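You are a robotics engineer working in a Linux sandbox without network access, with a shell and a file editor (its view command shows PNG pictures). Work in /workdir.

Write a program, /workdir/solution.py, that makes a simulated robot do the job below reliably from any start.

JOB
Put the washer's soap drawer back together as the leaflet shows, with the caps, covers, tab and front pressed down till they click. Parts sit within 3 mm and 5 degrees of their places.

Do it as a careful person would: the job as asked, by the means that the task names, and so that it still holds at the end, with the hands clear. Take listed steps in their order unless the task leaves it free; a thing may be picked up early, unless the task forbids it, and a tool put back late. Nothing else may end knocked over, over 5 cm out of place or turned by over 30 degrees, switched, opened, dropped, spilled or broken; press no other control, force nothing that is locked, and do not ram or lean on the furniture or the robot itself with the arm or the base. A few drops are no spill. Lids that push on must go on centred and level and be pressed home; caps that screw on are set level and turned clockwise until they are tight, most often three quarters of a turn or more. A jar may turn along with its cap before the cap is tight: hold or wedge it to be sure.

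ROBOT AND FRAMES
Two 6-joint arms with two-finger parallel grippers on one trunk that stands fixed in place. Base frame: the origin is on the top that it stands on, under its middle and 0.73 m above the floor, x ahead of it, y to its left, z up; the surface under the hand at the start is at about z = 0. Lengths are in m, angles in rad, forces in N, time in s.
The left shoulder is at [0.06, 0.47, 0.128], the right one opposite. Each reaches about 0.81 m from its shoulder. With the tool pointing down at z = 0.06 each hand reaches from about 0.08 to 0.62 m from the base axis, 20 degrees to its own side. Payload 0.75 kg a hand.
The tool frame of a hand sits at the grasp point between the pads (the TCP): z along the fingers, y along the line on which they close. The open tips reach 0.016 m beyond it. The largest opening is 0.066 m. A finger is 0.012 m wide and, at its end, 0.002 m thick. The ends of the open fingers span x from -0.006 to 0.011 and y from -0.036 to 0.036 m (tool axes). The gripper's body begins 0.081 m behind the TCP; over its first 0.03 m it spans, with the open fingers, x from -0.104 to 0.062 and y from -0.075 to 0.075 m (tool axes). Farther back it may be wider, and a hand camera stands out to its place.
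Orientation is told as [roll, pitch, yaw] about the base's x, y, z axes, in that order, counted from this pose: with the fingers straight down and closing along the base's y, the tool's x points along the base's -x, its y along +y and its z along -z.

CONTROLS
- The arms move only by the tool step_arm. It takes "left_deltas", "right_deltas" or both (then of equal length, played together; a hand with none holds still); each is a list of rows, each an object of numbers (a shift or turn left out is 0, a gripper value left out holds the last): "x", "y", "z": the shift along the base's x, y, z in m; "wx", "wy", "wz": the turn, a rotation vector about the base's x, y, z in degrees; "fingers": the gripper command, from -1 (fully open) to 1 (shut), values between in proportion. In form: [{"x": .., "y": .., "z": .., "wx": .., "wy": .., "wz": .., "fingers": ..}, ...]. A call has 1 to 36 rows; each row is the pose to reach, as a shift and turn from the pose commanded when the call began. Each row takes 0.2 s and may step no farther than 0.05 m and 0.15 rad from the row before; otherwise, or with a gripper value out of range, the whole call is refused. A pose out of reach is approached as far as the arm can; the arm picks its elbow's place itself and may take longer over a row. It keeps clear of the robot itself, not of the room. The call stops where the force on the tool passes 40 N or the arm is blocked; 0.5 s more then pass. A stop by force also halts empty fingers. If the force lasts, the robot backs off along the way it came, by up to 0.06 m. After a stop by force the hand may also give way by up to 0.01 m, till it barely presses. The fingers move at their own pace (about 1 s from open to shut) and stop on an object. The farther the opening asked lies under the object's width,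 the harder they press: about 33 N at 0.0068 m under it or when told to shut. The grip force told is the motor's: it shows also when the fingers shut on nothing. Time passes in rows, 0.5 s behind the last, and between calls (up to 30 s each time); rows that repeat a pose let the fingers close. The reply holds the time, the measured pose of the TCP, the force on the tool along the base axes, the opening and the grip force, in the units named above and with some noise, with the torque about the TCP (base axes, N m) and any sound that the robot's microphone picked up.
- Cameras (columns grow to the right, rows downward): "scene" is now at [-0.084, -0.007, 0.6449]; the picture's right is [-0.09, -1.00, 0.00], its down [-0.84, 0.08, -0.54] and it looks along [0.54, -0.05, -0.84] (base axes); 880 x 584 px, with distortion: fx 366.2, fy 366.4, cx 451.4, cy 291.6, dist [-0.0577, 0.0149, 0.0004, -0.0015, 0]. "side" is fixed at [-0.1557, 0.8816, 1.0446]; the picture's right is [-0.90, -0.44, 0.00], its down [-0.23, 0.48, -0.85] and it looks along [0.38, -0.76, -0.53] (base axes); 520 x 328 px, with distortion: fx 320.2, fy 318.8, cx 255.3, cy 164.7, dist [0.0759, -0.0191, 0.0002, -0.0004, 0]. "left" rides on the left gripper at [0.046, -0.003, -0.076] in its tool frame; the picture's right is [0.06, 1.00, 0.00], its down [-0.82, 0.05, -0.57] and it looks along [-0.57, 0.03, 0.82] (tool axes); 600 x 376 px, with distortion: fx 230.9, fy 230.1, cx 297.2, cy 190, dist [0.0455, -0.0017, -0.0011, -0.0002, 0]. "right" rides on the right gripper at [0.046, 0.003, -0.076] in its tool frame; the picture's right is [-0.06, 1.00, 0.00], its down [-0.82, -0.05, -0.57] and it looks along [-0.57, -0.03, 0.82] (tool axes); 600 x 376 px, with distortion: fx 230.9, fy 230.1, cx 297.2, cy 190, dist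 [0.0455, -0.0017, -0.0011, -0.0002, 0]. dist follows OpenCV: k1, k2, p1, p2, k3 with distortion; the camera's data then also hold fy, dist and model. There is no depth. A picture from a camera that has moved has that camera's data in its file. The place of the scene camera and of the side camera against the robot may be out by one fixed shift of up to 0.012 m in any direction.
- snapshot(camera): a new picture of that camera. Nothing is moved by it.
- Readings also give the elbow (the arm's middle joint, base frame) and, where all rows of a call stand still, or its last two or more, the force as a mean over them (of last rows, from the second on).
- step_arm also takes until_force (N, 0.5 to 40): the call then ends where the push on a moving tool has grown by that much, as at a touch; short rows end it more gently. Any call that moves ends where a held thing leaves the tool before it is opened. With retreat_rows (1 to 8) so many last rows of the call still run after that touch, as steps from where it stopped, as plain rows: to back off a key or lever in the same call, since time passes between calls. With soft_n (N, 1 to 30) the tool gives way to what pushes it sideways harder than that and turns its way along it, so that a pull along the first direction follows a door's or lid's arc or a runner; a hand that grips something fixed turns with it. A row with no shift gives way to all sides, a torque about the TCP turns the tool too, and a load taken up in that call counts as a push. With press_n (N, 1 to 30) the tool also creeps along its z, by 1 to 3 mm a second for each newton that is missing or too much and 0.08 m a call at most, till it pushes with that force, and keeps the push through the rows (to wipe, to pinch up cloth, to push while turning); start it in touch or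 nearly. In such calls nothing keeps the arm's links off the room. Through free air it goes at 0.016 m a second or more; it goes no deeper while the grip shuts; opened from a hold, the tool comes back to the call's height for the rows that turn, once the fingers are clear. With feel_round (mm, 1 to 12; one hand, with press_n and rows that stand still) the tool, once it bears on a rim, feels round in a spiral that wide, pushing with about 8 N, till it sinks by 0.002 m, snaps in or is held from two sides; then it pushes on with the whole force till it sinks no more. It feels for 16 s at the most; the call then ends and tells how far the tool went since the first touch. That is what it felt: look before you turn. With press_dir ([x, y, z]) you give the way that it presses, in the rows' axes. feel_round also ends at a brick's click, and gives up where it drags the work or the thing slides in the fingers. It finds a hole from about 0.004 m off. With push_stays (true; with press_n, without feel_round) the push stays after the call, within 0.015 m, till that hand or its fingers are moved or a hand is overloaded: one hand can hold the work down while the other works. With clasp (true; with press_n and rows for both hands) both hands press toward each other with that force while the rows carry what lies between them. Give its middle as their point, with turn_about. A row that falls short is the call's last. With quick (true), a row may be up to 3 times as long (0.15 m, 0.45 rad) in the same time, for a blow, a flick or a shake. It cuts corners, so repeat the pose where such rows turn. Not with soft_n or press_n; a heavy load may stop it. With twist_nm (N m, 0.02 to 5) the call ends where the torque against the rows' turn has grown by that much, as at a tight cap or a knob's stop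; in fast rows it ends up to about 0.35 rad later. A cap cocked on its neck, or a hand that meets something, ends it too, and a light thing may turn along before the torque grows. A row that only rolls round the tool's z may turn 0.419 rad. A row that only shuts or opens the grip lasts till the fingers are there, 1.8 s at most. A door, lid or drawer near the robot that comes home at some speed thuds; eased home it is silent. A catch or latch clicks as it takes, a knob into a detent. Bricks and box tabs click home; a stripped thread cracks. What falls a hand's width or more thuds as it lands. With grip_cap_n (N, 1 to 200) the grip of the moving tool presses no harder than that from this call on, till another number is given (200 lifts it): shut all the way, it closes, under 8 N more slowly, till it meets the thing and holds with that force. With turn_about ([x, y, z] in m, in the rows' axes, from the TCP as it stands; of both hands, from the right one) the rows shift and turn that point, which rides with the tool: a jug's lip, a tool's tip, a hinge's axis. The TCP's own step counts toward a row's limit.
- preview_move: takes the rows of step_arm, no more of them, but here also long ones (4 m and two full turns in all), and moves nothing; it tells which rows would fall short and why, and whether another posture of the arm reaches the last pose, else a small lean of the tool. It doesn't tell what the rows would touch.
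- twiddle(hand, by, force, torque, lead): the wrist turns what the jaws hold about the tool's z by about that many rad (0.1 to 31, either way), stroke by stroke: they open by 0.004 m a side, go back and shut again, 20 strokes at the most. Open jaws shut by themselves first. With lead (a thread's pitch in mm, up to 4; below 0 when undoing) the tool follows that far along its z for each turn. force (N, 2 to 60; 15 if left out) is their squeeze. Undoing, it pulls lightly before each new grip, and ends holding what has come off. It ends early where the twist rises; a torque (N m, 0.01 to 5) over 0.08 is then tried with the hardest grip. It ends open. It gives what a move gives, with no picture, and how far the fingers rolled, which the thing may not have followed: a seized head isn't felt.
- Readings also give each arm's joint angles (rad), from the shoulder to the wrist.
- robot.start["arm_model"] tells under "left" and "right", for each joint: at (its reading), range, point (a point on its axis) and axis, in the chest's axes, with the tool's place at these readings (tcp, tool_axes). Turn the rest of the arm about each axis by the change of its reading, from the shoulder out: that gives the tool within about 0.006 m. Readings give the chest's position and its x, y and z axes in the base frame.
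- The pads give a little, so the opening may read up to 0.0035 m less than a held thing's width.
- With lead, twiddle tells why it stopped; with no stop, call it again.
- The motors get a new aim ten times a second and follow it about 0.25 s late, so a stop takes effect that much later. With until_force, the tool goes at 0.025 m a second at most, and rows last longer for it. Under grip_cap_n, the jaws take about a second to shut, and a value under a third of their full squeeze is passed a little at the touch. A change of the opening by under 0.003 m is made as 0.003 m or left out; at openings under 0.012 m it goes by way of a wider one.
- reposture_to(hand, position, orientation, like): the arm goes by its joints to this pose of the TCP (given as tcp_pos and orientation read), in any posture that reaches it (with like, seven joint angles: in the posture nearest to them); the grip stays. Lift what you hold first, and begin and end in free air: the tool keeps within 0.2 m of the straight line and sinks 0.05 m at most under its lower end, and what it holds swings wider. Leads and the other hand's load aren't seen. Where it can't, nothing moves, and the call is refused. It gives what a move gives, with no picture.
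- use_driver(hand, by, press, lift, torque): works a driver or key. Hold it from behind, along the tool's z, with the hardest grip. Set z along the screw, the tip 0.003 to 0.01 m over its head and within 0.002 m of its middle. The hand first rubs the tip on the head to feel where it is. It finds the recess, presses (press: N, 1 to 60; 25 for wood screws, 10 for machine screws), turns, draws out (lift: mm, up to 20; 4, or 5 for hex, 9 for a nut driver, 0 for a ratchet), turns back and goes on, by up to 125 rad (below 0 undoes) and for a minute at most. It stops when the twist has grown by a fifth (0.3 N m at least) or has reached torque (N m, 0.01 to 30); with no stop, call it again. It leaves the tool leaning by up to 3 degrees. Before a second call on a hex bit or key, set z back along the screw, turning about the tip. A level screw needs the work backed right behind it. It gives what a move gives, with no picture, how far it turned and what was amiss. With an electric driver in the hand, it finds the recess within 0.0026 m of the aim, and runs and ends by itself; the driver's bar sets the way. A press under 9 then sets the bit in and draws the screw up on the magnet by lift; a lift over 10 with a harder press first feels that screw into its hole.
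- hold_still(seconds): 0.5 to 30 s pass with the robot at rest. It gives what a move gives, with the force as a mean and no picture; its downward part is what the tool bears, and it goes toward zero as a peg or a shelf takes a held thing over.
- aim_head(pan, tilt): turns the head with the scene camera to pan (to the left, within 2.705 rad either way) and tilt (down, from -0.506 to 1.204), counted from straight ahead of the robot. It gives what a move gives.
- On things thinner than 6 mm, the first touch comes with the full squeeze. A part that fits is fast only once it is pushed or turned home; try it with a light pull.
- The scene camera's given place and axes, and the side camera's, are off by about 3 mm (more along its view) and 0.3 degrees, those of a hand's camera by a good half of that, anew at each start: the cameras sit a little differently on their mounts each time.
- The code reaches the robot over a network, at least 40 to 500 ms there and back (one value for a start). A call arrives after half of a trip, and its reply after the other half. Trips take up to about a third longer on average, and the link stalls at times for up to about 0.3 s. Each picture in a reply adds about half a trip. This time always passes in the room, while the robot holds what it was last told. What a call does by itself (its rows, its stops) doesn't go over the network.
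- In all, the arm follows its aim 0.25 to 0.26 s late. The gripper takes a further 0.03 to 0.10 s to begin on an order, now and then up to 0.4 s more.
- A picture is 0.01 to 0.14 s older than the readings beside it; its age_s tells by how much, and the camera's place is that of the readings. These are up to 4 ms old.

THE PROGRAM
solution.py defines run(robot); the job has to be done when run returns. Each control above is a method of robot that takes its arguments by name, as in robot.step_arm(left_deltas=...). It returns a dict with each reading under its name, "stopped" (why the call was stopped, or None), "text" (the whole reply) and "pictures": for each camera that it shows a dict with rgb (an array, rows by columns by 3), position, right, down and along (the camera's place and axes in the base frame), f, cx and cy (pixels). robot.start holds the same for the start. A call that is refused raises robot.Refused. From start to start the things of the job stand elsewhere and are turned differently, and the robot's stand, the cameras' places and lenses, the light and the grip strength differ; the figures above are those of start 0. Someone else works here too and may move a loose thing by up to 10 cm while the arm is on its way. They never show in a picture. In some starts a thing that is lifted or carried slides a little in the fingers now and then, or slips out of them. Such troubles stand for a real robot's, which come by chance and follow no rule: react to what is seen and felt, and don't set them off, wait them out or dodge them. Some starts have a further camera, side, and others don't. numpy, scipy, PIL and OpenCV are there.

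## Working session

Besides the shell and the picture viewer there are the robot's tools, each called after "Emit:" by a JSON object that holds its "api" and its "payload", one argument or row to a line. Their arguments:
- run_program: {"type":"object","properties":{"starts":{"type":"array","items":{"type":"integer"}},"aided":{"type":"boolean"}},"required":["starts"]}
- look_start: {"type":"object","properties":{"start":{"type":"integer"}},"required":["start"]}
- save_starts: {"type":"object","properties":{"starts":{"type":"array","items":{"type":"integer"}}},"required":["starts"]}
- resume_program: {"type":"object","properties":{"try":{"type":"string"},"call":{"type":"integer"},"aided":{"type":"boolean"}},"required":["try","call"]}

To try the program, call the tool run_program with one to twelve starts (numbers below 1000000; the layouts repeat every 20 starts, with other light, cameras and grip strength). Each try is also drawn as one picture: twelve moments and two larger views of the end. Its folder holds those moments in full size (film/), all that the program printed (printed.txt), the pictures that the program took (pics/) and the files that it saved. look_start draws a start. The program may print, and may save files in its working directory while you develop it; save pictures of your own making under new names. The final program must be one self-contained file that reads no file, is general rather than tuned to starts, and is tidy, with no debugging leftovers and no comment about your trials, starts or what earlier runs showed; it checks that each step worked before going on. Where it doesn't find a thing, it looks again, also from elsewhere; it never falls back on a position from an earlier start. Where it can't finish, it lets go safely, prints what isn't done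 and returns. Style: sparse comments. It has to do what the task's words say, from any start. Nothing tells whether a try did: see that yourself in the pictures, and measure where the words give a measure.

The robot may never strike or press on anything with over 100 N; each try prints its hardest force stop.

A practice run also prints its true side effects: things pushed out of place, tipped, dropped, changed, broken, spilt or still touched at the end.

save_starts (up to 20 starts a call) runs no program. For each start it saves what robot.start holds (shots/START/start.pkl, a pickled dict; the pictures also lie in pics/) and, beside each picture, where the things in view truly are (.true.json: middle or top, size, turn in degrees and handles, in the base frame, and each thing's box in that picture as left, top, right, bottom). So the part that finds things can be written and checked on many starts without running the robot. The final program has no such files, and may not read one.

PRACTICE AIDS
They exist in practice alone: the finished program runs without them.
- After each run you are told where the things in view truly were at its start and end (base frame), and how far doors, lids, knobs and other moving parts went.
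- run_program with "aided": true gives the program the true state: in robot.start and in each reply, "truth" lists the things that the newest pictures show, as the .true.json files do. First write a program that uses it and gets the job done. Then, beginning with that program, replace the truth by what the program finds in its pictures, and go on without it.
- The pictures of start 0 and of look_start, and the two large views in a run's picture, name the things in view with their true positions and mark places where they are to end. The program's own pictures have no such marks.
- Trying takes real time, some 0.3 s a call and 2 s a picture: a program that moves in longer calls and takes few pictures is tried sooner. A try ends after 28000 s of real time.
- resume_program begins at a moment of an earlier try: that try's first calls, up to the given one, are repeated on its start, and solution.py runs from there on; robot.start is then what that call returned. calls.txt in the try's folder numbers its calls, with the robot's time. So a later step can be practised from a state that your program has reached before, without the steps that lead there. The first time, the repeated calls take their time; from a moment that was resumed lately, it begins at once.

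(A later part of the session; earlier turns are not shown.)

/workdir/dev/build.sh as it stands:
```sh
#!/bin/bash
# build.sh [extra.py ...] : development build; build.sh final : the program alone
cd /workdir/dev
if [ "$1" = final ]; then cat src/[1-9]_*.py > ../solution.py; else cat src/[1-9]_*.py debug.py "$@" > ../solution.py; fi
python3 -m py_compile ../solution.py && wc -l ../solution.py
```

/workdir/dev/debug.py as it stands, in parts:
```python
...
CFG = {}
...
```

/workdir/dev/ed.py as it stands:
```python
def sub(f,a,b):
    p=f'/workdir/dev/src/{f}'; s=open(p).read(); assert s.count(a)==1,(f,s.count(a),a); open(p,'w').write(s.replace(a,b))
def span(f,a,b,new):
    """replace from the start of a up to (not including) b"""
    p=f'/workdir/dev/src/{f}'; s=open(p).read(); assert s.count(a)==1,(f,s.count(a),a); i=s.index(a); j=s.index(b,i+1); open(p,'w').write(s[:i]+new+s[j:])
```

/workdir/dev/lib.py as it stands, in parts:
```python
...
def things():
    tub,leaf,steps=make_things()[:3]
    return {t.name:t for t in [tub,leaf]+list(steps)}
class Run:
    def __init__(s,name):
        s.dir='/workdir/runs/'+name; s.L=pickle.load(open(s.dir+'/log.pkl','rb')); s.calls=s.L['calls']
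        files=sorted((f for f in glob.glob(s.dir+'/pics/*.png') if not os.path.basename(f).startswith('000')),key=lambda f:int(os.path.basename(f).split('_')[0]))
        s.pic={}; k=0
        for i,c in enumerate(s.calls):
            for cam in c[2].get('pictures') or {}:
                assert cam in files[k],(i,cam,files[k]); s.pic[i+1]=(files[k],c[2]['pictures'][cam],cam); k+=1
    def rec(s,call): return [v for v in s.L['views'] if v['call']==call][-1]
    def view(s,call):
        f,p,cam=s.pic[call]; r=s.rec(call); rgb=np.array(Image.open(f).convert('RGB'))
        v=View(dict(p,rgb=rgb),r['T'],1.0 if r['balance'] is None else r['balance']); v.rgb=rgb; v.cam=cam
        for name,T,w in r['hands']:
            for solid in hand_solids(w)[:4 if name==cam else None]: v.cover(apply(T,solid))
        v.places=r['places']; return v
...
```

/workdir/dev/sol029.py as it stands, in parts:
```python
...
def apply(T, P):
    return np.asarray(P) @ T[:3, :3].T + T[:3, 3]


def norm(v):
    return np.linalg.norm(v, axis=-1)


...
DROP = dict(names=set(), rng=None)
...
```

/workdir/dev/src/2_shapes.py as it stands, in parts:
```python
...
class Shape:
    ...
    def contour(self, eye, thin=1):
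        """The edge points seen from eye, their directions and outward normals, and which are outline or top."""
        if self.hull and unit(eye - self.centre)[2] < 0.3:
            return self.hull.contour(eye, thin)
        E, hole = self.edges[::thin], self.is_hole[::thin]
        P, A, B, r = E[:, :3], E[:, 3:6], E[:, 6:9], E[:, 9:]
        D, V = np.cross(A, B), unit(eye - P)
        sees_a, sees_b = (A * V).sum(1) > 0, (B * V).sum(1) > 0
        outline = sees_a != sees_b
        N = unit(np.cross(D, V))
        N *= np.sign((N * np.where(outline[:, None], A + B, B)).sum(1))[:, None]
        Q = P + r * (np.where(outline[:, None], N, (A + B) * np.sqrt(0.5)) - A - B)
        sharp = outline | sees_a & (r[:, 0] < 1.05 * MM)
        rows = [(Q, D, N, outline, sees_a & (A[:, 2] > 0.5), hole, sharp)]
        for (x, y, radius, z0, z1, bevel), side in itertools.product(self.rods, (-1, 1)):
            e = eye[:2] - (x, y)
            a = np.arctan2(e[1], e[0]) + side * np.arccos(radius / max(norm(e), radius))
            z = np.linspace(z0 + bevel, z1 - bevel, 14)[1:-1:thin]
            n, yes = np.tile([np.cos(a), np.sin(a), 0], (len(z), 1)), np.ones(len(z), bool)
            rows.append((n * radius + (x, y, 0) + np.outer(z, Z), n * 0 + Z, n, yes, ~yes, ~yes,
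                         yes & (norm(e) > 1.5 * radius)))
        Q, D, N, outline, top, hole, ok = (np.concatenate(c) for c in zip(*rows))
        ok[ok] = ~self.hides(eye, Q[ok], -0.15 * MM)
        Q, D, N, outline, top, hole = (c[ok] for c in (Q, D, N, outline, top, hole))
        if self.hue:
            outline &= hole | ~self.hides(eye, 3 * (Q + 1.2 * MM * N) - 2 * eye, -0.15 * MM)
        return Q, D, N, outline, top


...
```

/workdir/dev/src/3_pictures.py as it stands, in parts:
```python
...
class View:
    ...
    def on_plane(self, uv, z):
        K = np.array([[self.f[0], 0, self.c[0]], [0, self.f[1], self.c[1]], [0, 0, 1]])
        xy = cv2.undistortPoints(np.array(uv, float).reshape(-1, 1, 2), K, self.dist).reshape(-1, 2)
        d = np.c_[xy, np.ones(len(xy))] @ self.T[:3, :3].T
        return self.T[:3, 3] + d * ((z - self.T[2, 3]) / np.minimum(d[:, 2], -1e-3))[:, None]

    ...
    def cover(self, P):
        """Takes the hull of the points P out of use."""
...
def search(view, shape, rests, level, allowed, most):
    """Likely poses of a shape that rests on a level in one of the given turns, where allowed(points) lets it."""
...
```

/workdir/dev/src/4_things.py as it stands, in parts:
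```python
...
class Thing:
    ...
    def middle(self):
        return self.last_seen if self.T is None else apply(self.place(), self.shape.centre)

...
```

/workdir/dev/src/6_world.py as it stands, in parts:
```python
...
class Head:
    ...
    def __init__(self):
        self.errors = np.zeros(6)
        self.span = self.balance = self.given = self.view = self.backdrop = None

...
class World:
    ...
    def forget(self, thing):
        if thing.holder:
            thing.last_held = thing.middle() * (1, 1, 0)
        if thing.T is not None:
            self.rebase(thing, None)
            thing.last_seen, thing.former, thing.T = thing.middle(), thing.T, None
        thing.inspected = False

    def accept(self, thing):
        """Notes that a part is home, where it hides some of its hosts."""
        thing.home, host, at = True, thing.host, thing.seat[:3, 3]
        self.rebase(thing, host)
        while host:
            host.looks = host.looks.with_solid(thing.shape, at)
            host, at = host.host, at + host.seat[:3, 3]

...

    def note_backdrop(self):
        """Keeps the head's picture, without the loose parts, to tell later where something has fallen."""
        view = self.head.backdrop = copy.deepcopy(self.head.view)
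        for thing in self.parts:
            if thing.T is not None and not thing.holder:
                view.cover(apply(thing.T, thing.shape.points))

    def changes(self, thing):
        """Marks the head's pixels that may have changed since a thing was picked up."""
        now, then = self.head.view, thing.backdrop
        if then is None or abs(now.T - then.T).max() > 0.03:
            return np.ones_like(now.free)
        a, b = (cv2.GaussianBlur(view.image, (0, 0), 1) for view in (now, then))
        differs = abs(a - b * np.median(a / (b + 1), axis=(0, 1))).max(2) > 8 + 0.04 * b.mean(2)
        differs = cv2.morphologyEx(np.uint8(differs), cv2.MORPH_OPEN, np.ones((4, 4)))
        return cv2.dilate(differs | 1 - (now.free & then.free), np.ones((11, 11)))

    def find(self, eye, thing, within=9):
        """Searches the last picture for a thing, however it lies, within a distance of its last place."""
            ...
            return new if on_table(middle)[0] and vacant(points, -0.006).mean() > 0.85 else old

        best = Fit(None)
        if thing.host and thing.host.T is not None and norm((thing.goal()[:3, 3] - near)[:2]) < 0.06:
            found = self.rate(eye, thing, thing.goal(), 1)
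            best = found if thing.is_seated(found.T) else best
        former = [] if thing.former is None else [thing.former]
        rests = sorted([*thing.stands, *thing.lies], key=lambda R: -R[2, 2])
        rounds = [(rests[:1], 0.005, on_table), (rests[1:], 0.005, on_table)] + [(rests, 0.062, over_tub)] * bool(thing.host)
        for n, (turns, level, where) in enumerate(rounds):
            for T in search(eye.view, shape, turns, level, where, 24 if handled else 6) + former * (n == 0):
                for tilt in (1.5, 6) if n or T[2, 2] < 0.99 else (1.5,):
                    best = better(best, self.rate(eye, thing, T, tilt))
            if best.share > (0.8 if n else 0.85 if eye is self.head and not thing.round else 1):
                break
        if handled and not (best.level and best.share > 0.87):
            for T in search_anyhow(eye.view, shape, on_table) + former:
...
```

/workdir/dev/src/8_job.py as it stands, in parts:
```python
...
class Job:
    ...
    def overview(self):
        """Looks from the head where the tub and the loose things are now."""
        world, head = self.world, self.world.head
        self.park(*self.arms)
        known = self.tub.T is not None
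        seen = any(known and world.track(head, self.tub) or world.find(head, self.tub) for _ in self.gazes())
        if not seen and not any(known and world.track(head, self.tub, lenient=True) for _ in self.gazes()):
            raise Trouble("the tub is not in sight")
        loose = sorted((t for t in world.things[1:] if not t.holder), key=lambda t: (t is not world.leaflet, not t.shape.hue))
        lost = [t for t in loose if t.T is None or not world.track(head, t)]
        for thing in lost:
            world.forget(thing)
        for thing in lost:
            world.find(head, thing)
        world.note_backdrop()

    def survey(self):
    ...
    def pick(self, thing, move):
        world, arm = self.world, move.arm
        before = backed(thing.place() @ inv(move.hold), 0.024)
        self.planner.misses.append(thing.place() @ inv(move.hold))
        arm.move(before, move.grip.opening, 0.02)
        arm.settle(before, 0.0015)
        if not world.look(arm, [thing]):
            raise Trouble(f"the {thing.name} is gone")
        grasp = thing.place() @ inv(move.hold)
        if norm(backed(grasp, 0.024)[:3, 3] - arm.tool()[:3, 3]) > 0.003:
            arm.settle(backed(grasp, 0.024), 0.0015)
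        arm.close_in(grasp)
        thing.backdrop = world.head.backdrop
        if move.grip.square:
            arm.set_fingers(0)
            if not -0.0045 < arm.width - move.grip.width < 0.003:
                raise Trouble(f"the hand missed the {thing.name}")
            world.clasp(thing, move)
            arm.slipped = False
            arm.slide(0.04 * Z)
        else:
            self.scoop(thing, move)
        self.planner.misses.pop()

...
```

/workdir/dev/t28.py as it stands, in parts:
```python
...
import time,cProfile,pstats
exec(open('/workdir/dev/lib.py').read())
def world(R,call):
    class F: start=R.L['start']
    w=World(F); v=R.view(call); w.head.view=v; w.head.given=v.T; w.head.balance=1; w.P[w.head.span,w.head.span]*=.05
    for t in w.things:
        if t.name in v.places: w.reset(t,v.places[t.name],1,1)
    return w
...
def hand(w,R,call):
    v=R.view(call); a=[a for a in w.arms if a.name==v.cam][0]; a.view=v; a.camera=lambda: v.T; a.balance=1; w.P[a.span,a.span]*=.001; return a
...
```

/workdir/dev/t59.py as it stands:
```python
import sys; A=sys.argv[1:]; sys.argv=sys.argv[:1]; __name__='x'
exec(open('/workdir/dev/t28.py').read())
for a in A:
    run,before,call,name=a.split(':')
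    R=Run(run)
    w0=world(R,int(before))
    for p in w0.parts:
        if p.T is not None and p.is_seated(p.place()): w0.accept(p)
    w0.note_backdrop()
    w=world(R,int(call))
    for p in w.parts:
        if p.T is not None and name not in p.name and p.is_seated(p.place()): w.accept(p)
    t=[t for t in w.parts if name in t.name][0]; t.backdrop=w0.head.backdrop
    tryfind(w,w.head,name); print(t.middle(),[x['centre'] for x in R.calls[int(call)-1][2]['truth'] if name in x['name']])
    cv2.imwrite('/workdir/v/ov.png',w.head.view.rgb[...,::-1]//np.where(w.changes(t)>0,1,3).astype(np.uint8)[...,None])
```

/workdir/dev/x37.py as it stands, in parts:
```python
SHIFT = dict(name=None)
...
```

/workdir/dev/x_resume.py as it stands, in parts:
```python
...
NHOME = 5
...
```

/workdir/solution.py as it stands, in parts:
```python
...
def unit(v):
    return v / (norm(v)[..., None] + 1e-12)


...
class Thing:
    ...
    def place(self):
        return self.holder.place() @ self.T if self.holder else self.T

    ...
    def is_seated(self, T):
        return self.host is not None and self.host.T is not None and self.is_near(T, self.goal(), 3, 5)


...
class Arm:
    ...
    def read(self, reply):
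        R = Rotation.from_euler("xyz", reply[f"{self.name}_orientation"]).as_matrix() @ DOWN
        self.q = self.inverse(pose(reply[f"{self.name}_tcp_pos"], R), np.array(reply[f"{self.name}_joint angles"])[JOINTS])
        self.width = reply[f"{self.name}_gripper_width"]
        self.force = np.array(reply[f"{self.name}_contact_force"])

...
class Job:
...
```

```bash
cd /workdir; python3 dev/sumry.py 029 | grep -v start2008 | python3 -c "
import sys,re
for l in sys.stdin:
    p=l.split('|'); print(p[0][:24],'|'.join(x for x in p[1:] if re.search('!|DROP|SHIFT|nofind|stopped|MAKE|pop|leant|reach',x)))
"
```

```text
== 029_start2000 1315s 2  54:NOTE SHIFT belief of tub [31.7  8.9  0. ] | 63:! the tub had been moved | 118:NOTE DROP softener cap [169.6 -12.7  45.1] | 120:! dropped | 197:NOTE DROP softener cover [292.4 -99.3  95.6] | 199:! dropped | 340:NOTE DROP left gate [ 377.  -381.1  118.8] | 342:! dropped | 586:! the left hand finds no way 
== 029_start2004 1177s 2  32:NOTE DROP bleach cap [265.3 152.6  54.2] | 34:! dropped | 112:! the left hand was stopped on its way | 127:NOTE DROP softener cap [284.8 215.3  44.6] | 129:! dropped | 255:! the softener cover did not go in | 309:NOTE SHIFT belief of tub [36.5 19.6  0. ] | 318:! the tub had been moved | 488:NOTE DROP release tab [ 380.2 -179.2   92.7] | 490:! dropped 
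== 029_start2013 1283s 2  45:! the bleach cap is not where it was seen | 148:NOTE DROP softener cap [188.1  23.5  53.9] | 150:! dropped | 229:NOTE SHIFT belief of tub [28.  14.4  0. ] | 238:! the tub had been moved | 374:NOTE DROP left gate [ 370.1 -245.6  132.4] | 376:! dropped | 380:! no hand can bring the left gate from where it is to its pl | 380:MAKE_ROOM left gate | 437:! the left gate has slid in the fingers 
== 029_start2014 1661s 2  32:NOTE DROP bleach cap [218.2  69.8  54.1] | 34:! dropped | 38:nofind:left* | 220:NOTE SHIFT belief of tub [ 8.4 39.7  0. ] | 229:! the tub had been moved | 269:NOTE DROP bleach cover [168.  -15.8  64.4] | 271:! dropped | 375:! the left gate has slid in the fingers | 437:! the liquid cup did not go in | 586:NOTE DROP front panel [ 433.4 -333.4  123.3] | 588:! dropped | 647:stopped in row 5 (right hand): the held thing left the tool;  | 647:! the right hand was stopped on its way | 654:! the front panel is not where it was seen 
== 029_start2015 1418s 2  95:NOTE DROP softener cap [232.6  98.5  55.2] | 97:! dropped | 114:stopped in row 23 (right hand): the held thing left the tool;  | 114:! the right hand was stopped on its way | 295:stopped in row 8 (right hand): the held thing left the tool;  | 295:! the right hand was stopped on its way | 399:! the left gate has slid in the fingers | 442:NOTE DROP liquid cup [ 306.9 -242.1  140. ] | 444:! dropped | 519:NOTE DROP release tab [ 355.7 -240.2   95.6] | 521:! dropped | 626:NOTE SHIFT belief of tub [-20.9 -23.2   0. ] | 652:! the tub had been moved 
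== 029_start2016 1429s 2  34:NOTE DROP bleach cap [229.2 114.8  86.7] | 36:! dropped | 50:! the left hand was stopped on its way | 199:! the softener cover is not where it was seen | 303:NOTE DROP right gate [ 361.4 -344.   136. ] | 305:! dropped | 411:NOTE DROP left gate [ 398.4 -282.2  116.9] | 413:! dropped | 507:NOTE SHIFT belief of tub [-3.  30.1  0. ] | 508:stopped in row 12 (right hand): the held thing left the tool;  | 508:! the right hand was stopped on its way | 562:! the release tab did not go in 
== 029_start2017 1210s 2  51:stopped in row 8 (right hand): the held thing left the tool;  | 51:! the right hand was stopped on its way | 173:NOTE SHIFT belief of tub [-46.8  -5.4   0. ] | 182:! the tub had been moved | 346:NOTE DROP right gate [ 337.1 -379.8  115.8] | 348:! dropped | 410:! the left gate has slid in the fingers | 506:NOTE DROP release tab [ 267.5 -382.4   84.6] | 508:! dropped 
== 029_start2018 1568s 2  35:NOTE DROP bleach cap [179.1   3.5  51.3] | 37:! dropped | 59:! the left hand was stopped on its way | 276:! the bleach cover has slid in the fingers | 359:NOTE DROP left gate [419.9 -50.3 128.7] | 361:! dropped | 463:stopped in row 9 (right hand): the held thing left the tool;  | 463:! the right hand was stopped on its way**** | 595:NOTE DROP short cap [288.1 132.7  59.5] | 597:! dropped | 678:NOTE SHIFT belief of tub [ 32.  -10.2   0. ] | 687:! the tub had been moved 
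== 029_start2019 1507s 2  186:NOTE DROP softener cover [360.8 120.8  89.7] | 188:! dropped | 277:! the bleach cover is gone | 314:! the bleach cover did not go in | 356:NOTE DROP right gate [ 361.  -344.3  138.3] | 358:! dropped | 542:NOTE DROP short cap [171.2  -7.7  53.7] | 544:! dropped | 601:NOTE SHIFT belief of tub [ 9.  36.3  0. ] | 629:! the tub had been moved | 698:! the front panel has slid in the fingers 
```

Emit:
{"api": "save_starts", "payload": {
  "starts": [2008]
}}

```text
shots/2008: start.pkl, pics/000_scene.true.json, pics/000_right.true.json, pics/000_left.true.json, pics/000_side.true.json
```

```bash
cd /workdir; sed -n 410,418p runs/029_start2008/calls.txt | cut -c1-150; cat /tmp/reg_head.txt
```

```text
410 864.2 s step_arm
411 866.4 s step_arm
412 866.7 s snapshot
413 869.7 s step_arm
414 871.1 s step_arm
415 872.7 s step_arm
416 877.5 s step_arm
417 877.8 s snapshot
418 909.9 s step_arm
0 [('front panel', 'e92 tilt 36/90')]; 1 []; 2 []; 3 []; 4 []; 5 [('leaflet', 'NONE')]; 6 []; 7 [('leaflet', 'NONE')]; 
```

```bash
cd /workdir; python3 dev/mkresume.py 2008 6; cat > dev/x38.py <<'E'
class _B: T = np.eye(4) * 5
CFG['backdrop'] = _B
E
dev/build.sh x_resume.py x38.py
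```

```text
1973 ../solution.py
```

Emit:
{"api": "resume_program", "payload": {
  "try": "029_start2008",
  "call": 416,
  "aided": true
}}

```text
start 2008: the program ran to its end; ended at 1541 s after 78 calls; force stops 0; side effects: none; picture: runs/031_start2008/film.png
truly, at the start (base frame, m): soap drawer tub middle [0.375, -0.065, 0.029], turned -90.0 degrees; flow gate middle [0.393, -0.38, 0.044], turned -90.0 degrees; flow gate middle [0.346, -0.38, 0.044], turned -90.0 degrees; liquid soap cup middle [0.325, -0.265, 0.045], turned -90.0 degrees; long siphon cap middle [0.292, 0.245, 0.029], turned -90.0 degrees; bleach cover middle [0.405, 0.233, 0.021], turned -90.0 degrees; long siphon cap middle [0.292, 0.185, 0.029], turned -90.0 degrees; softener cover middle [0.405, 0.137, 0.021], turned -90.0 degrees; short siphon cap middle [0.292, 0.125, 0.026], turned -90.0 degrees; release tab middle [0.288, -0.38, 0.024], turned -90.0 degrees; drawer front panel middle [0.519, -0.277, 0.036], turned 105.0 degrees; small drying mat middle [0.37, 0.185, 0.004], turned -90.0 degrees; ribbed drying mat middle [0.37, -0.325, 0.012], turned -90.0 degrees; soap drawer leaflet middle [0.636, -0.065, 0.133], turned -90.0 degrees
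truly, at the end (base frame, m): soap drawer tub middle [0.379, -0.065, 0.029], turned -90.0 degrees; flow gate middle [0.438, -0.005, 0.04], turned -90.0 degrees; flow gate middle [0.46, -0.126, 0.04], turned -90.0 degrees; liquid soap cup middle [0.304, -0.198, 0.028], turned -88.0 degrees; long siphon cap middle [0.38, -0.125, 0.027], turned -157.0 degrees; bleach cover middle [0.327, -0.065, 0.064], turned -90.0 degrees; long siphon cap middle [0.35, -0.065, 0.027], turned -159.0 degrees; softener cover middle [0.342, -0.125, 0.064], turned -90.0 degrees; short siphon cap middle [0.292, 0.125, 0.026], turned -90.0 degrees; release tab middle [0.278, -0.379, 0.024], turned -91.0 degrees; drawer front panel middle [0.515, -0.281, 0.032], turned 102.0 degrees; ribbed drying mat middle [0.362, -0.326, 0.012], turned -91.0 degrees; small drying mat middle [0.37, 0.185, 0.004], turned -90.0 degrees
GAVE UP no hand can bring the liquid cup from where it is to its place
```

```bash
cd /workdir; ls runs | tail -14; grep -v "move \|settle\|slide" runs/031_start2008/debug.txt | cut -c1-190 | sed -n 1,50p; cat dev/t32.py; cat /tmp/reg_head.txt
```

```text
028_start2010
028_start2011
028_start2012
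029_start2000
029_start2004
029_start2008
029_start2013
029_start2014
029_start2015
029_start2016
029_start2017
029_start2018
029_start2019
031_start2008
[3 882s] OVERVIEW
[5 883s]   track scene tub ok 1286/0.82/297 1286/0.82/298  [378.5 -70.6  29. ] err [-0.5 -5.6 -0. ]
[5 883s]   find ok scene tub 656/0.77/38/1.0 655/0.77/38/1.0 654/0.77/38/1.0 629/0.42/2/1.0 cpu 8
[5 883s]   track scene leaflet ok 154/0.90/43 154/0.90/44  [613.4 -67.3 133.4] 
[5 883s]   find ok scene leaflet 154/0.90/27/0.9 155/0.90/21/0.9 155/0.90/21/0.9 155/0.89/17/0.9 cpu 10
[5 883s]   track scene release tab ok 81/0.99/20 81/0.99/20  at [ 281.4 -390.2   18.3] up 1.00 yaw -1 err [  3.4 -11.2  -5.7]
[5 883s]   find ok scene release tab 49/0.98/12/1.0 50/0.95/10/1.0 45/0.98/10/1.0 44/0.98/10/1.0 cpu 10
[5 883s]   track scene short cap ok 52/1.00/16 52/1.00/16   err [ 0.1 -4.4 -2.3]
[5 883s]   find ok scene short cap 30/1.00/9/1.0 35/0.77/3/-0.0 36/0.81/3/0.1 36/0.72/2/0.0 cpu 10
[5 883s]   track scene liquid cup ok 153/0.84/39 153/0.83/39  at [308.6  -9.   97.3] up -0.94 yaw -175 err [  4.6 189.   69.3]
[5 883s]   find ok scene liquid cup 108/0.81/9/-0.9 95/0.83/9/0.0 110/0.84/8/-0.9 107/0.79/8/-0.9 cpu 36
[5 883s]   track scene front panel ok 318/0.74/71 318/0.74/71  at [ 522.1 -289.5   25.9] up 0.28 yaw -167 err [ 7.1 -8.5 -6.1]
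[5 883s]   find ok scene front panel 221/0.79/14/0.3 219/0.78/13/0.3 229/0.67/7/0.4 219/0.70/6/0.0 cpu 68
[7 918s]   track left tub ok 626/0.79/135 624/0.79/135  [375.6 -67.2  29. ] err [-3.4 -2.2  0. ]
[9 923s]   track left tub ok 718/0.76/153 721/0.76/153  [375.5 -66.7  29. ] err [-3.5 -1.7 -0. ]
[11 930s]   track left tub ok 709/0.82/160 711/0.81/161  [376.4 -67.2  29. ] err [-2.6 -2.2 -0. ]
[14 940s]   track right tub ok 719/0.72/134 717/0.72/134  [377.6 -66.4  29. ] err [-1.4 -1.4 -0. ]
[16 944s]   track right tub ok 838/0.75/165 837/0.75/164  [377.7 -66.2  29. ] err [-1.3 -1.2 -0. ]
[18 950s]   track right tub FAIL 728/0.60/116 728/0.60/117  [377.7 -66.2  29. ] err [-1.3 -1.2 -0. ]
[18 950s] OVERVIEW
[20 956s]   track scene tub ok 1000/0.82/228 1003/0.82/228  [377.7 -66.2  29. ] err [-1.3 -1.2 -0. ]
[20 956s]   track scene leaflet ok 143/0.96/43 143/0.96/43  [613.4 -63.1 133. ] 
[20 956s]   track scene release tab ok 81/0.99/20 81/0.99/20  at [ 281.4 -386.5   17.6] up 1.00 yaw -0 err [ 3.4 -7.5 -6.4]
[20 956s]   track scene short cap ok 52/1.00/16 52/1.00/16  at [292. 125.  24.] up 1.00 yaw -135 err [ 0. -0. -2.]
[20 956s]   track scene liquid cup ok 153/0.83/39 153/0.84/39  at [309.   -4.4  97.1] up -0.94 yaw -173 err [  5.  193.6  69.1]
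[20 956s]   track scene front panel ok 318/0.75/71 318/0.75/71  at [ 524.7 -286.7   23.3] up 0.27 yaw -168 err [ 9.7 -5.7 -8.7]
[20 956s] INSPECT liquid cup
[22 962s]   track right tub ok 563/0.70/108 552/0.70/106  [378.  -65.8  29. ] err [-1.  -0.8 -0. ]
[22 962s]   track right liquid cup ok 191/0.66/39 191/0.65/39  at [313.7  -8.   96.1] up -0.94 yaw -124 err [  9.7 190.   68.1]
[22 962s]   find ok right liquid cup 139/0.69/4/-0.9 175/0.61/3/0.1 160/0.59/2/0.0 104/0.66/2/-0.9 cpu 83
[22 962s] INSPECT front panel
[24 978s]   track right tub FAIL 62/0.52/10 59/0.93/16 JUMP [377.8 -65.8  29. ] err [-1.2 -0.8 -0. ]
[24 978s]   track right front panel ok 266/0.81/58 266/0.80/58  at [ 515.9 -278.6   30.9] up 0.36 yaw -164 err [ 0.9  2.4 -1.1]
[24 978s]   find ok right front panel 254/0.77/14/0.3 248/0.74/13/0.3 264/0.68/10/0.4 264/0.67/10/0.4 cpu 99
[24 978s] PLAN liquid cup right table  cost 54 pick yaw 2 lean 20; goal yaw 90 lean 54 cpu 99
[26 997s]   track right liquid cup FAIL 141/0.00/0 128/0.28/11  at [313.7  -8.   96.1] up -0.94 yaw -124 err [  9.7 190.   68.1]
[26 997s] TROUBLE the liquid cup is not where it was seen
[26 997s] OVERVIEW
[28 1002s]   track scene tub ok 1286/0.81/298 1286/0.82/298  [377.8 -65.8  29. ] err [-1.2 -0.8 -0. ]
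[28 1002s]   track scene leaflet ok 141/0.97/43 141/0.97/43  [613.6 -62.6 132.9] 
[28 1002s]   track scene release tab ok 81/0.99/20 81/0.99/20  at [ 281.5 -386.2   17.4] up 1.00 yaw -1 err [ 3.5 -7.2 -6.6]
[28 1002s]   track scene short cap ok 52/1.00/16 52/1.00/16   err [ 0.2  0.4 -1.9]
[28 1002s]   track scene front panel ok 318/0.79/68 318/0.79/71  at [ 518.4 -279.7   30.9] up 0.35 yaw -165 err [ 3.4  1.3 -1.1]
[28 1002s]   track scene liquid cup ok 100/0.91/28 100/0.91/28  seat [-2.8  2.4 73.4] [177.2   1.3  31.2] err [ 32.6 196.1  14.6]
[28 1002s]   find ok scene liquid cup 74/0.99/16/-0.9 77/0.94/13/-0.9 77/0.94/12/-0.9 83/0.93/12/-0.2 cpu 127
[28 1002s] INSPECT liquid cup
[30 1034s]   track right tub ok 734/0.81/160 733/0.81/160  [380.4 -64.2  29. ] err [ 1.4  0.8 -0. ]
[30 1034s]   track right liquid cup ok 165/0.83/41 143/0.87/37  seat [-3.3 -1.1 75. ] [   0.1 -178.7  -18.3] err [ 19.6 200.4  14.7]
[30 1034s]   find ok right liquid cup 136/0.83/13/-1.0 119/0.83/10/-1.0 140/0.80/10/-1.0 104/0.84/9/-1.0 cpu 201
[30 1034s] TROUBLE no hand can bring the liquid cup from where it is to its place
# why does a plan fail:  RUN_startS call thing
exec(open('/workdir/dev/t28.py').read().split("if __name__")[0])
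from collections import Counter
def setup(run,call,name):
    R=Run(run); w=world(R,call); t=[t for t in w.parts if name in t.name][0]; t.top_known=True
    for p in w.parts:
        if p is not t and p.T is not None and p.is_seated(p.place()): w.accept(p)
    return R,w,t
def why(w,t):
    pl=Planner(w); C=Counter()
    for h,g,c in ways_to_hold(t):
      for S in t.spun(t.place()):
        for arm in w.arms:
            T=S@inv(h)
            if not np.isfinite(pl.strain(arm,T)): continue
            hand=np.vstack(hand_solids(g.opening)); key=(tuple(g.point*1000),tuple(g.axis),arm.name)
            if apply(T,hand)[:,2].min()<t.lowest(S)+0.0015: C[key+('floor',)]+=1; continue
            P=np.vstack([apply(backed(T,b),hand) for b in (0,.015,.03)])
            bad=[o.name for o in w.things if o is not t and o.T is not None and o.shape.distance(apply(inv(o.place()),P)).min()<0.0015]
            C[key+(','.join(bad) or ('ok' if pl.fits(arm,T,g.opening,t.lowest(S),.04,t) else 'reach'),)]+=1
    for k,v in sorted(C.items()): print('  ',*[np.array(x) if isinstance(x,tuple) else x for x in k],v)
    try: m=pl.plan(t); a,b=m.start@inv(m.hold),m.goal@inv(m.hold); print('  plan',m.arm.name,m.seats,m.grip.point*1000,m.grip.axis,f'lean {lean(a)/DEG:.0f} -> {lean(b)/DEG:.0f} up {m.goal[2,2]:.1f}')
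    except Trouble as e: print('  ',e)
if __name__=='__main__' and len(sys.argv)>1:
  for a in sys.argv[1:]:
    run,call,name=a.split(':'); print(a); R,w,t=setup(run,int(call),name); why(w,t)
0 [('front panel', 'e92 tilt 36/90')]; 1 []; 2 []; 3 []; 4 []; 5 [('leaflet', 'NONE')]; 6 []; 7 [('leaflet', 'NONE')]; 8 [('leaflet', 'NONE')]; 9 [('leaflet', 'NONE')]; 10 []; 11 []; 12 []; 13 []; 14 [('leaflet', 'NONE')]; 15 []; 16 [('leaflet', 'NONE')]; 17 [('leaflet', 'NONE')]; 18 [('leaflet', 'NONE')]; 19 [('leaflet', 'NONE')]; cpu 490.547531126
```

```bash
cd /workdir; cat > /tmp/e3.py <<'E'
exec(open('/workdir/dev/ed.py').read())
sub('2_shapes.py','unit(eye - self.centre)[2] < 0.3:','unit(eye - self.centre)[2] < 0.1:')
sub('6_world.py','[(rests, 0.062, over_tub)] * bool(thing.host)','[(rests, 0.062, over_tub)] * handled')
E
python3 /tmp/e3.py; cat > dev/mkback.py <<'E'
# mkback.py RUN call -> dev/x38.py : embeds that head picture as backdrop for x_resume.py
import sys,base64; A=sys.argv[1:]; sys.argv=sys.argv[:1]; __name__='x'
exec(open('/workdir/dev/t28.py').read())
R=Run(A[0]); w=world(R,int(A[1]))
for p in w.parts:
    if p.T is not None and p.is_seated(p.place()): w.accept(p)
w.note_backdrop(); b=w.head.backdrop
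enc=lambda im,ext,*a: base64.b64encode(cv2.imencode(ext,im,*a)[1]).decode()
open('/workdir/dev/x38.py','w').write(f'''import base64
_dec = lambda s: cv2.imdecode(np.frombuffer(base64.b64decode(s), np.uint8), -1)
class _B:
    T = np.array({b.T.tolist()})
    image = np.float32(_dec("{enc(np.uint8(np.clip(b.image+.5,0,255)),'.jpg',[1,93])}"))
    free = _dec("{enc(b.free,'.png')}")
CFG['backdrop'] = _B
_survey = Job.survey
def survey(job):
    lost = job.world.parts[NHOME]; job.world.things.remove(lost); _survey(job); job.world.things.append(lost)
Job.survey = survey
''')
E
python3 dev/mkback.py 029_start2008 400; dev/build.sh x_resume.py x38.py; ls -la solution.py; python3 dev/t59.py 029_start2008:400:417:cup
```

```text
1982 ../solution.py
-rw-r--r-- 1 agent agent 232584 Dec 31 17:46 solution.py
  scene liquid cup True moved 44 up -0.95 seated False 87/0.91/9/0.0 86/0.90/8/0.0 91/0.85/6/0.2 111/0.77/6/-1.0 48/0.90/5/0.0 cpu 35.7
[ 0.46 -0.22  0.08] [[0.304, -0.198, 0.028]]
```

```bash
cd /workdir; cat > dev/t61.py <<'E'
# regression of find after drops: t61.py SRCDIR part nparts [name filter] -> one line per case
import sys,re,glob,os,time; A=sys.argv[1:]; sys.argv=sys.argv[:1]; __name__='x'
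exec(open('/workdir/dev/t28.py').read().replace("exec(open('/workdir/dev/lib.py').read())","exec(open('/workdir/dev/lib.py').read().replace('dev/src/','dev/%s/'))"%A[0]))
KEY = {'liquid': 'cup', 'release': 'tab', 'front': 'panel', 'short': 'short', 'right': 'gate', 'left': 'gate'}
def cmp(t,tr):
    c=[x for x in tr if KEY.get(t.name.split()[0],'long' if 'cap' in t.name else t.name) in x['name']]
    if t.T is None or not c: return 'NONE' if c else 'notruth'
    x=min(c,key=lambda x:norm(t.middle()-x['centre'])); e=norm(t.middle()-x['centre']); tilt=np.degrees(np.arccos(np.clip(t.T[2,2],-1,1))); tt=x.get('tilt',0)
    if t.round: tilt=min(tilt,180-tilt); tt=min(tt,180-tt)
    return f'{e*1000:.0f} {tilt:.0f} {tt}'
cases=[]
for d in sorted(sum((glob.glob(f'/workdir/runs/{r}_start*') for r in ('018','020','028','029')),[])):
    if not os.path.exists(d+'/log.pkl'): continue
    scene=None; pick=None; want=None
    for l in open(d+'/debug.txt'):
        m=re.match(r'\[(\d+) \d+s\] +(.*)',l)
        if not m: continue
        c,s=int(m[1]),m[2]
        if s.startswith('track scene'): scene=c
        if s.startswith('PICK'): pick=(s[5:],scene); want=None
        if pick and (s.startswith('NOTE DROP') or 'left the tool' in s): want=[os.path.basename(d),*pick]
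        m=re.match(r'find \w+ (scene|left|right) (\w+ \w+)',s)
        if m and want and m[2]==want[1]:
            if m[1]=='scene' and len(want)==3: want.append(c)
            elif m[1]!='scene' and len(want)==4: cases.append(want+[c]); want=None
for run,name,before,hc,c in [x for x in cases if len(A)<4 or re.search(A[3],x[0]+x[1])][int(A[1])::int(A[2])]:
    try:
        R=Run(run); w0=world(R,before); w=world(R,hc); t0=time.process_time()
        for v in (w0,w):
            for p in v.parts:
                if p.T is not None and p.name!=name and p.is_seated(p.place()): v.accept(p)
        t=[t for t in w.parts if t.name==name][0]; told=[t for t in w0.parts if t.name==name][0]
        if hasattr(w0.head,'backdrop'): w0.note_backdrop(); t.backdrop=w0.head.backdrop
        else: w0.note_backdrop(told); t.backdrop=told.backdrop
        w.forget(t); t.former=None; w.find(w.head,t); a=cmp(t,R.calls[hc-1][2]['truth'])
        w.tub.T=R.rec(c)['places']['tub']; eye=hand(w,R,c); w.forget(t); t.last_seen=eye.view.on_plane(eye.view.c,0.02)[0]
        w.find(eye,t,0.2+0.4*max(t.shape.size)); b=cmp(t,R.calls[c-1][2]['truth'])
        print(run,hc,name,'|',a,'|',b,'|',f'{time.process_time()-t0:.0f}',flush=True)
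    except Exception as e: print(run,hc,name,'ERR',repr(e),flush=True)
print('done',len(cases))
E
export OMP_NUM_THREADS=1 OPENBLAS_NUM_THREADS=1; (python3 dev/t61.py src_v9 0 1 > /tmp/r_v9.txt 2>&1 &); sleep 120; cat /tmp/r_v9.txt
```

```text
018_start1021 382 liquid cup | 5 1 0 | 2 0 0 | 8
018_start1021 477 release tab | 10 0 180 | 1 178 180 | 1
018_start1022 275 right gate | 9 98 103 | 2 98 103 | 6
018_start1022 297 front panel | 2 1 0 | 2 1 0 | 50
018_start1023 328 left gate | 26 101 7 | 4 7 7 | 12
```

```bash
cd /workdir; cat > /tmp/e4.py <<'E'
exec(open('/workdir/dev/ed.py').read())
span('6_world.py','    def note_backdrop(self):','    def changes','''    def note_backdrop(self, thing):
        """Keeps the head's picture, without a thing, to tell later where that has fallen."""
        thing.backdrop = copy.deepcopy(self.head.view)
        thing.backdrop.cover(apply(thing.place(), thing.shape.points))

''')
sub('6_world.py','self.span = self.balance = self.given = self.view = self.backdrop = None','self.span = self.balance = self.given = self.view = None')
sub('8_job.py','''            world.find(head, thing)
        world.note_backdrop()
''','''            world.find(head, thing)
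''')
sub('8_job.py','        thing.backdrop = world.head.backdrop\n','        world.note_backdrop(thing)\n')
E
python3 /tmp/e4.py; cp -r dev/src dev/src_v10a; export OMP_NUM_THREADS=1 OPENBLAS_NUM_THREADS=1; (python3 dev/t61.py src_v10a 0 1 > /tmp/r_v10a.txt 2>&1 &); sleep 560; wc -l /tmp/r_v9.txt /tmp/r_v10a.txt
```

```text
  38 /tmp/r_v9.txt
  22 /tmp/r_v10a.txt
  60 total
```

```bash
cd /workdir; pgrep -af t61; wc -l /tmp/r_v9.txt /tmp/r_v10a.txt; tail -n2 /tmp/r_v9.txt /tmp/r_v10a.txt
```

```text
  57 /tmp/r_v9.txt
  36 /tmp/r_v10a.txt
  93 total
==> /tmp/r_v9.txt <==
028_start2006 368 right gate | 38 177 180 | 5 179 180 | 14
028_start2007 225 bleach cover | 9 1 0 | 6 1 0 | 2

==> /tmp/r_v10a.txt <==
020_start1051 112 release tab | notruth | notruth | 2
020_start1054 36 right gate | 7 86 85 | 4 85 85 | 4
```

```bash
cd /workdir; for i in $(seq 56); do pgrep -f t61.py >/dev/null || break; sleep 10; done; wc -l /tmp/r_v9.txt /tmp/r_v10a.txt
```

```text
  106 /tmp/r_v9.txt
   85 /tmp/r_v10a.txt
  191 total
```

```bash
cd /workdir; for i in $(seq 56); do pgrep -f t61.py >/dev/null || break; sleep 10; done; cat > dev/cmp61.py <<'E'
import sys
def load(f):
    d={}
    for l in open(f):
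        p=[x.strip() for x in l.split('|')]
        if len(p)==4: d[p[0]]=p[1:]
        else: print(f,l.strip()[:150])
    return d
def ok(s,lim,tl):
    if s=='notruth': return None
    if s=='NONE': return False
    e,a,b=map(float,s.split()); return e<lim and abs(a-b)<tl
D=[load(f) for f in sys.argv[1:]]; keys=[k for k in D[0] if all(k in d for d in D)]
for f,d in zip(sys.argv[1:],D): print(f,len(keys),'head bad',sum(ok(d[k][0],45,999) is False for k in keys),'hand bad',sum(ok(d[k][1],12,12) is False for k in keys),'cpu',sum(int(d[k][2]) for k in keys))
for k in keys:
    if any(ok(d[k][0],45,999) is False or ok(d[k][1],12,12) is False for d in D): print(k,*[f'  [{d[k][0]} / {d[k][1]}]' for d in D])
E
python3 dev/cmp61.py /tmp/r_v9.txt /tmp/r_v10a.txt
```

```text
/tmp/r_v9.txt done 105
/tmp/r_v10a.txt done 105
/tmp/r_v9.txt 105 head bad 7 hand bad 12 cpu 1289
/tmp/r_v10a.txt 105 head bad 6 hand bad 12 cpu 1408
018_start1030 402 release tab   [54 90 105 / 4 106 105]   [54 90 105 / 4 106 105]
018_start1031 286 right gate   [17 4 3 / NONE]   [13 4 3 / NONE]
018_start1038 317 left gate   [68 86 152 / 3 152 152]   [64 86 152 / 3 152 152]
020_start1041 35 right gate   [14 4 3 / NONE]   [14 4 3 / NONE]
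020_start1042 129 release tab   [NONE / NONE]   [NONE / NONE]
020_start1046 36 right gate   [18 5 3 / NONE]   [18 5 3 / NONE]
020_start1046 146 release tab   [15 34 31 / 8 31 31]   [53 0 31 / 8 31 31]
020_start1055 35 right gate   [21 99 3 / NONE]   [21 99 3 / NONE]
028_start2001 322 left gate   [25 37 33 / NONE]   [25 37 33 / NONE]
028_start2002 349 right gate   [19 5 3 / NONE]   [21 5 3 / NONE]
028_start2007 371 liquid cup   [NONE / NONE]   [16 150 24 / NONE]
028_start2010 281 right gate   [13 2 4 / 73 130 4]   [13 3 4 / 72 131 4]
028_start2012 319 right gate   [39 97 3 / NONE]   [39 97 3 / NONE]
029_start2000 344 left gate   [46 43 98 / 1 100 98]   [46 43 98 / 1 100 98]
029_start2008 417 liquid cup   [NONE / 197 46 88]   [3 89 88 / NONE]
029_start2014 36 bleach cap   [7 90 90 / NONE]   [7 90 90 / NONE]
029_start2016 415 left gate   [NONE / 4 19 19]   [NONE / 4 19 19]
```

```bash
cd /workdir; sed -i 's/^w.note_backdrop(); b=w.head.backdrop/t=[p for p in w.parts if A[2] in p.name][0]; w.note_backdrop(t); b=t.backdrop/' dev/mkback.py; python3 dev/mkback.py 029_start2008 400 cup && dev/build.sh x_resume.py x38.py
```

```text
1979 ../solution.py
```

Emit:
{"api": "resume_program", "payload": {
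  "try": "029_start2008",
  "call": 416,
  "aided": true
}}

```text
start 2008: the program ran to its end; ended at 1602 s after 270 calls; force stops 0; side effects: none; picture: runs/032_start2008/film.png
truly, at the start (base frame, m): soap drawer tub middle [0.375, -0.065, 0.029], turned -90.0 degrees; flow gate middle [0.393, -0.38, 0.044], turned -90.0 degrees; flow gate middle [0.346, -0.38, 0.044], turned -90.0 degrees; liquid soap cup middle [0.325, -0.265, 0.045], turned -90.0 degrees; long siphon cap middle [0.292, 0.245, 0.029], turned -90.0 degrees; bleach cover middle [0.405, 0.233, 0.021], turned -90.0 degrees; long siphon cap middle [0.292, 0.185, 0.029], turned -90.0 degrees; softener cover middle [0.405, 0.137, 0.021], turned -90.0 degrees; short siphon cap middle [0.292, 0.125, 0.026], turned -90.0 degrees; release tab middle [0.288, -0.38, 0.024], turned -90.0 degrees; drawer front panel middle [0.519, -0.277, 0.036], turned 105.0 degrees; small drying mat middle [0.37, 0.185, 0.004], turned -90.0 degrees; ribbed drying mat middle [0.37, -0.325, 0.012], turned -90.0 degrees; soap drawer leaflet middle [0.636, -0.065, 0.133], turned -90.0 degrees
truly, at the end (base frame, m): soap drawer tub middle [0.379, -0.066, 0.029], turned -90.0 degrees; flow gate middle [0.438, -0.006, 0.04], turned -90.0 degrees; flow gate middle [0.459, -0.127, 0.04], turned -90.0 degrees; liquid soap cup middle [0.326, -0.006, 0.041], turned -90.0 degrees; bleach cover middle [0.327, -0.066, 0.064], turned -90.0 degrees; long siphon cap middle [0.35, -0.066, 0.027], turned -160.0 degrees; softener cover middle [0.342, -0.126, 0.064], turned -90.0 degrees; short siphon cap middle [0.314, -0.006, 0.028], turned -83.0 degrees; release tab middle [0.447, -0.066,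 0.055], turned -90.0 degrees; drawer front panel middle [0.259, -0.066, 0.043], turned -90.0 degrees; ribbed drying mat middle [0.357, -0.327, 0.012], turned -91.0 degrees; small drying mat middle [0.37, 0.185, 0.004], turned -90.0 degrees
```

```bash
cd /workdir; python3 dev/sumry.py 032; diff -r dev/src dev/src_v10a && echo same; diff -r dev/src_v9 dev/src
```

```text
== 032_start2008 1602s 27:! the liquid cup is not where it was seen* | 48:liquid_cup:Rt(47) | 57:! the right hand finds no way | 69:liquid_cup:Rs(17) | 98:nofind:right* | 102:nofind:scene | 104:nofind:right* | 118:release_tab:Rs | 137:snap | 146:nofind:left* | 150:nofind:scene | 152:nofind:left* | 160:NOTE top True 1.0 | 168:short_cap:Ls | 188:PRESS short cap | 197:snap | 201:! the front panel is not where it was seen | 217:front_panel:Rt(56) | 237:front_panel:Rs | 241:! the front panel has slid in the fingers | 244:front_panel:Rs | 264:snap | 270:END cpu 195.612623659
same
diff -r dev/src_v9/2_shapes.py dev/src/2_shapes.py
7c7
<     Edges below floor or within a circle of corners are too unsharp to be used.
---
>     Edges below floor or within a circle of corners are too unsharp to be used. A hull stands in where the top hardly shows.
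10c10
<     def __init__(self, boxes=(), rods=(), holes=(), step=2.5, hue=None, tint=0.3, pale=False, floor=-1, corners=()):
---
>     def __init__(self, boxes=(), rods=(), holes=(), step=2.5, hue=None, tint=0.3, pale=False, floor=-1, corners=(), hull=None):
13c13
<         self.hue, self.tint, self.pale, self.step, self.covered = hue, tint, pale, step * MM, False
---
>         self.hue, self.tint, self.pale, self.step, self.hull, self.covered = hue, tint, pale, step * MM, hull, False
83a84,85
>         if self.hull and unit(eye - self.centre)[2] < 0.1:
>             return self.hull.contour(eye, thin)
134,135c136,139
<     boxes = tube(-47.5, 47.5, -28, 28, 0, 44, 2.6, 0.8) + [(35.5, 47.5, -13, 13, 30, 74, 2), (-46, 46, -27, 27, 0, 2, 0)]
<     return Shape(boxes, [(-12.1, 0, 4, 0, 34, 0.8)], floor=4, corners=[(x, y, 6) for x in (-47, 47) for y in (-28, 28)])
---
>     outside, handle = (-47.5, 47.5, -28, 28), (35.5, 47.5, -13, 13, 30, 74, 2)
>     return Shape(tube(*outside, 0, 44, 2.6, 0.8) + [handle, (-46, 46, -27, 27, 0, 2, 0)], [(-12.1, 0, 4, 0, 34, 0.8)],
>                  floor=4, corners=[(x, y, 6) for x in (-47, 47) for y in (-28, 28)],
>                  hull=Shape([(*outside, 0, 44, 4.5), (*outside, 38, 44, 0.8), handle]))
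diff -r dev/src_v9/3_pictures.py dev/src/3_pictures.py
231c231
< def search(view, shape, rests, level, allowed):
---
> def search(view, shape, rests, level, allowed, most):
254c254
<     return best_apart(shape, found, 2.5 * cell, 6)
---
>     return best_apart(shape, found, 2.5 * cell, most)
diff -r dev/src_v9/4_things.py dev/src/4_things.py
33c33,34
<         self.last_seen, self.tries, self.unseen = np.array([0.35, 0, 0]), 0, 0
---
>         self.last_seen = self.last_held = np.array([0.35, 0, 0])
>         self.tries = self.unseen = 0
diff -r dev/src_v9/6_world.py dev/src/6_world.py
25c25
<         self.span = self.balance = self.given = self.view = self.backdrop = None
---
>         self.span = self.balance = self.given = self.view = None
133a134,135
>         if thing.holder:
>             thing.last_held = thing.middle() * (1, 1, 0)
220,225c222,225
<     def note_backdrop(self):
<         """Keeps the head's picture, without the loose parts, to tell later where something has fallen."""
<         view = self.head.backdrop = copy.deepcopy(self.head.view)
<         for thing in self.parts:
<             if thing.T is not None and not thing.holder:
<                 view.cover(apply(thing.T, thing.shape.points))
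---
>     def note_backdrop(self, thing):
>         """Keeps the head's picture, without a thing, to tell later where that has fallen."""
>         thing.backdrop = copy.deepcopy(self.head.view)
>         thing.backdrop.cover(apply(thing.place(), thing.shape.points))
272c272
<         rounds = [(rests[:1], 0.005, on_table), (rests[1:], 0.005, on_table)] + [(rests, 0.062, over_tub)] * bool(thing.host)
---
>         rounds = [(rests[:1], 0.005, on_table), (rests[1:], 0.005, on_table)] + [(rests, 0.062, over_tub)] * handled
274c274
<             for T in search(eye.view, shape, turns, level, where) + former * (n == 0):
---
>             for T in search(eye.view, shape, turns, level, where, 24 if handled else 6) + former * (n == 0):
diff -r dev/src_v9/7_plans.py dev/src/7_plans.py
86c86,87
<         stances = np.array([thing.spun(T) for T in [thing.place()] + rests + [thing.goal() @ pose(short * Z)]])
---
>         seat = thing.goal() @ pose(short * Z) if seats else thing.place()
>         stances = np.array([thing.spun(T) for T in (thing.place(), *rests, seat)])
diff -r dev/src_v9/8_job.py dev/src/8_job.py
46d45
<         world.note_backdrop()
89,90c88,89
<         for x, y in itertools.product((0.42, 0.2), (-0.1, -0.35, 0.15)):
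<             if self.inspect(thing, np.array([x, y, 0]), 0, 0.08) and self.inspect(thing, thing.middle()):
---
>         for spot in (thing.last_held, *itertools.product((0.42, 0.2), (-0.1, -0.35, 0.15), (0,))):
>             if self.inspect(thing, np.array(spot), 0, 0.08) and self.inspect(thing, thing.middle()):
91a91
>         thing.last_seen = thing.last_held
129c129
<         thing.backdrop = world.head.backdrop
---
>         world.note_backdrop(thing)
```

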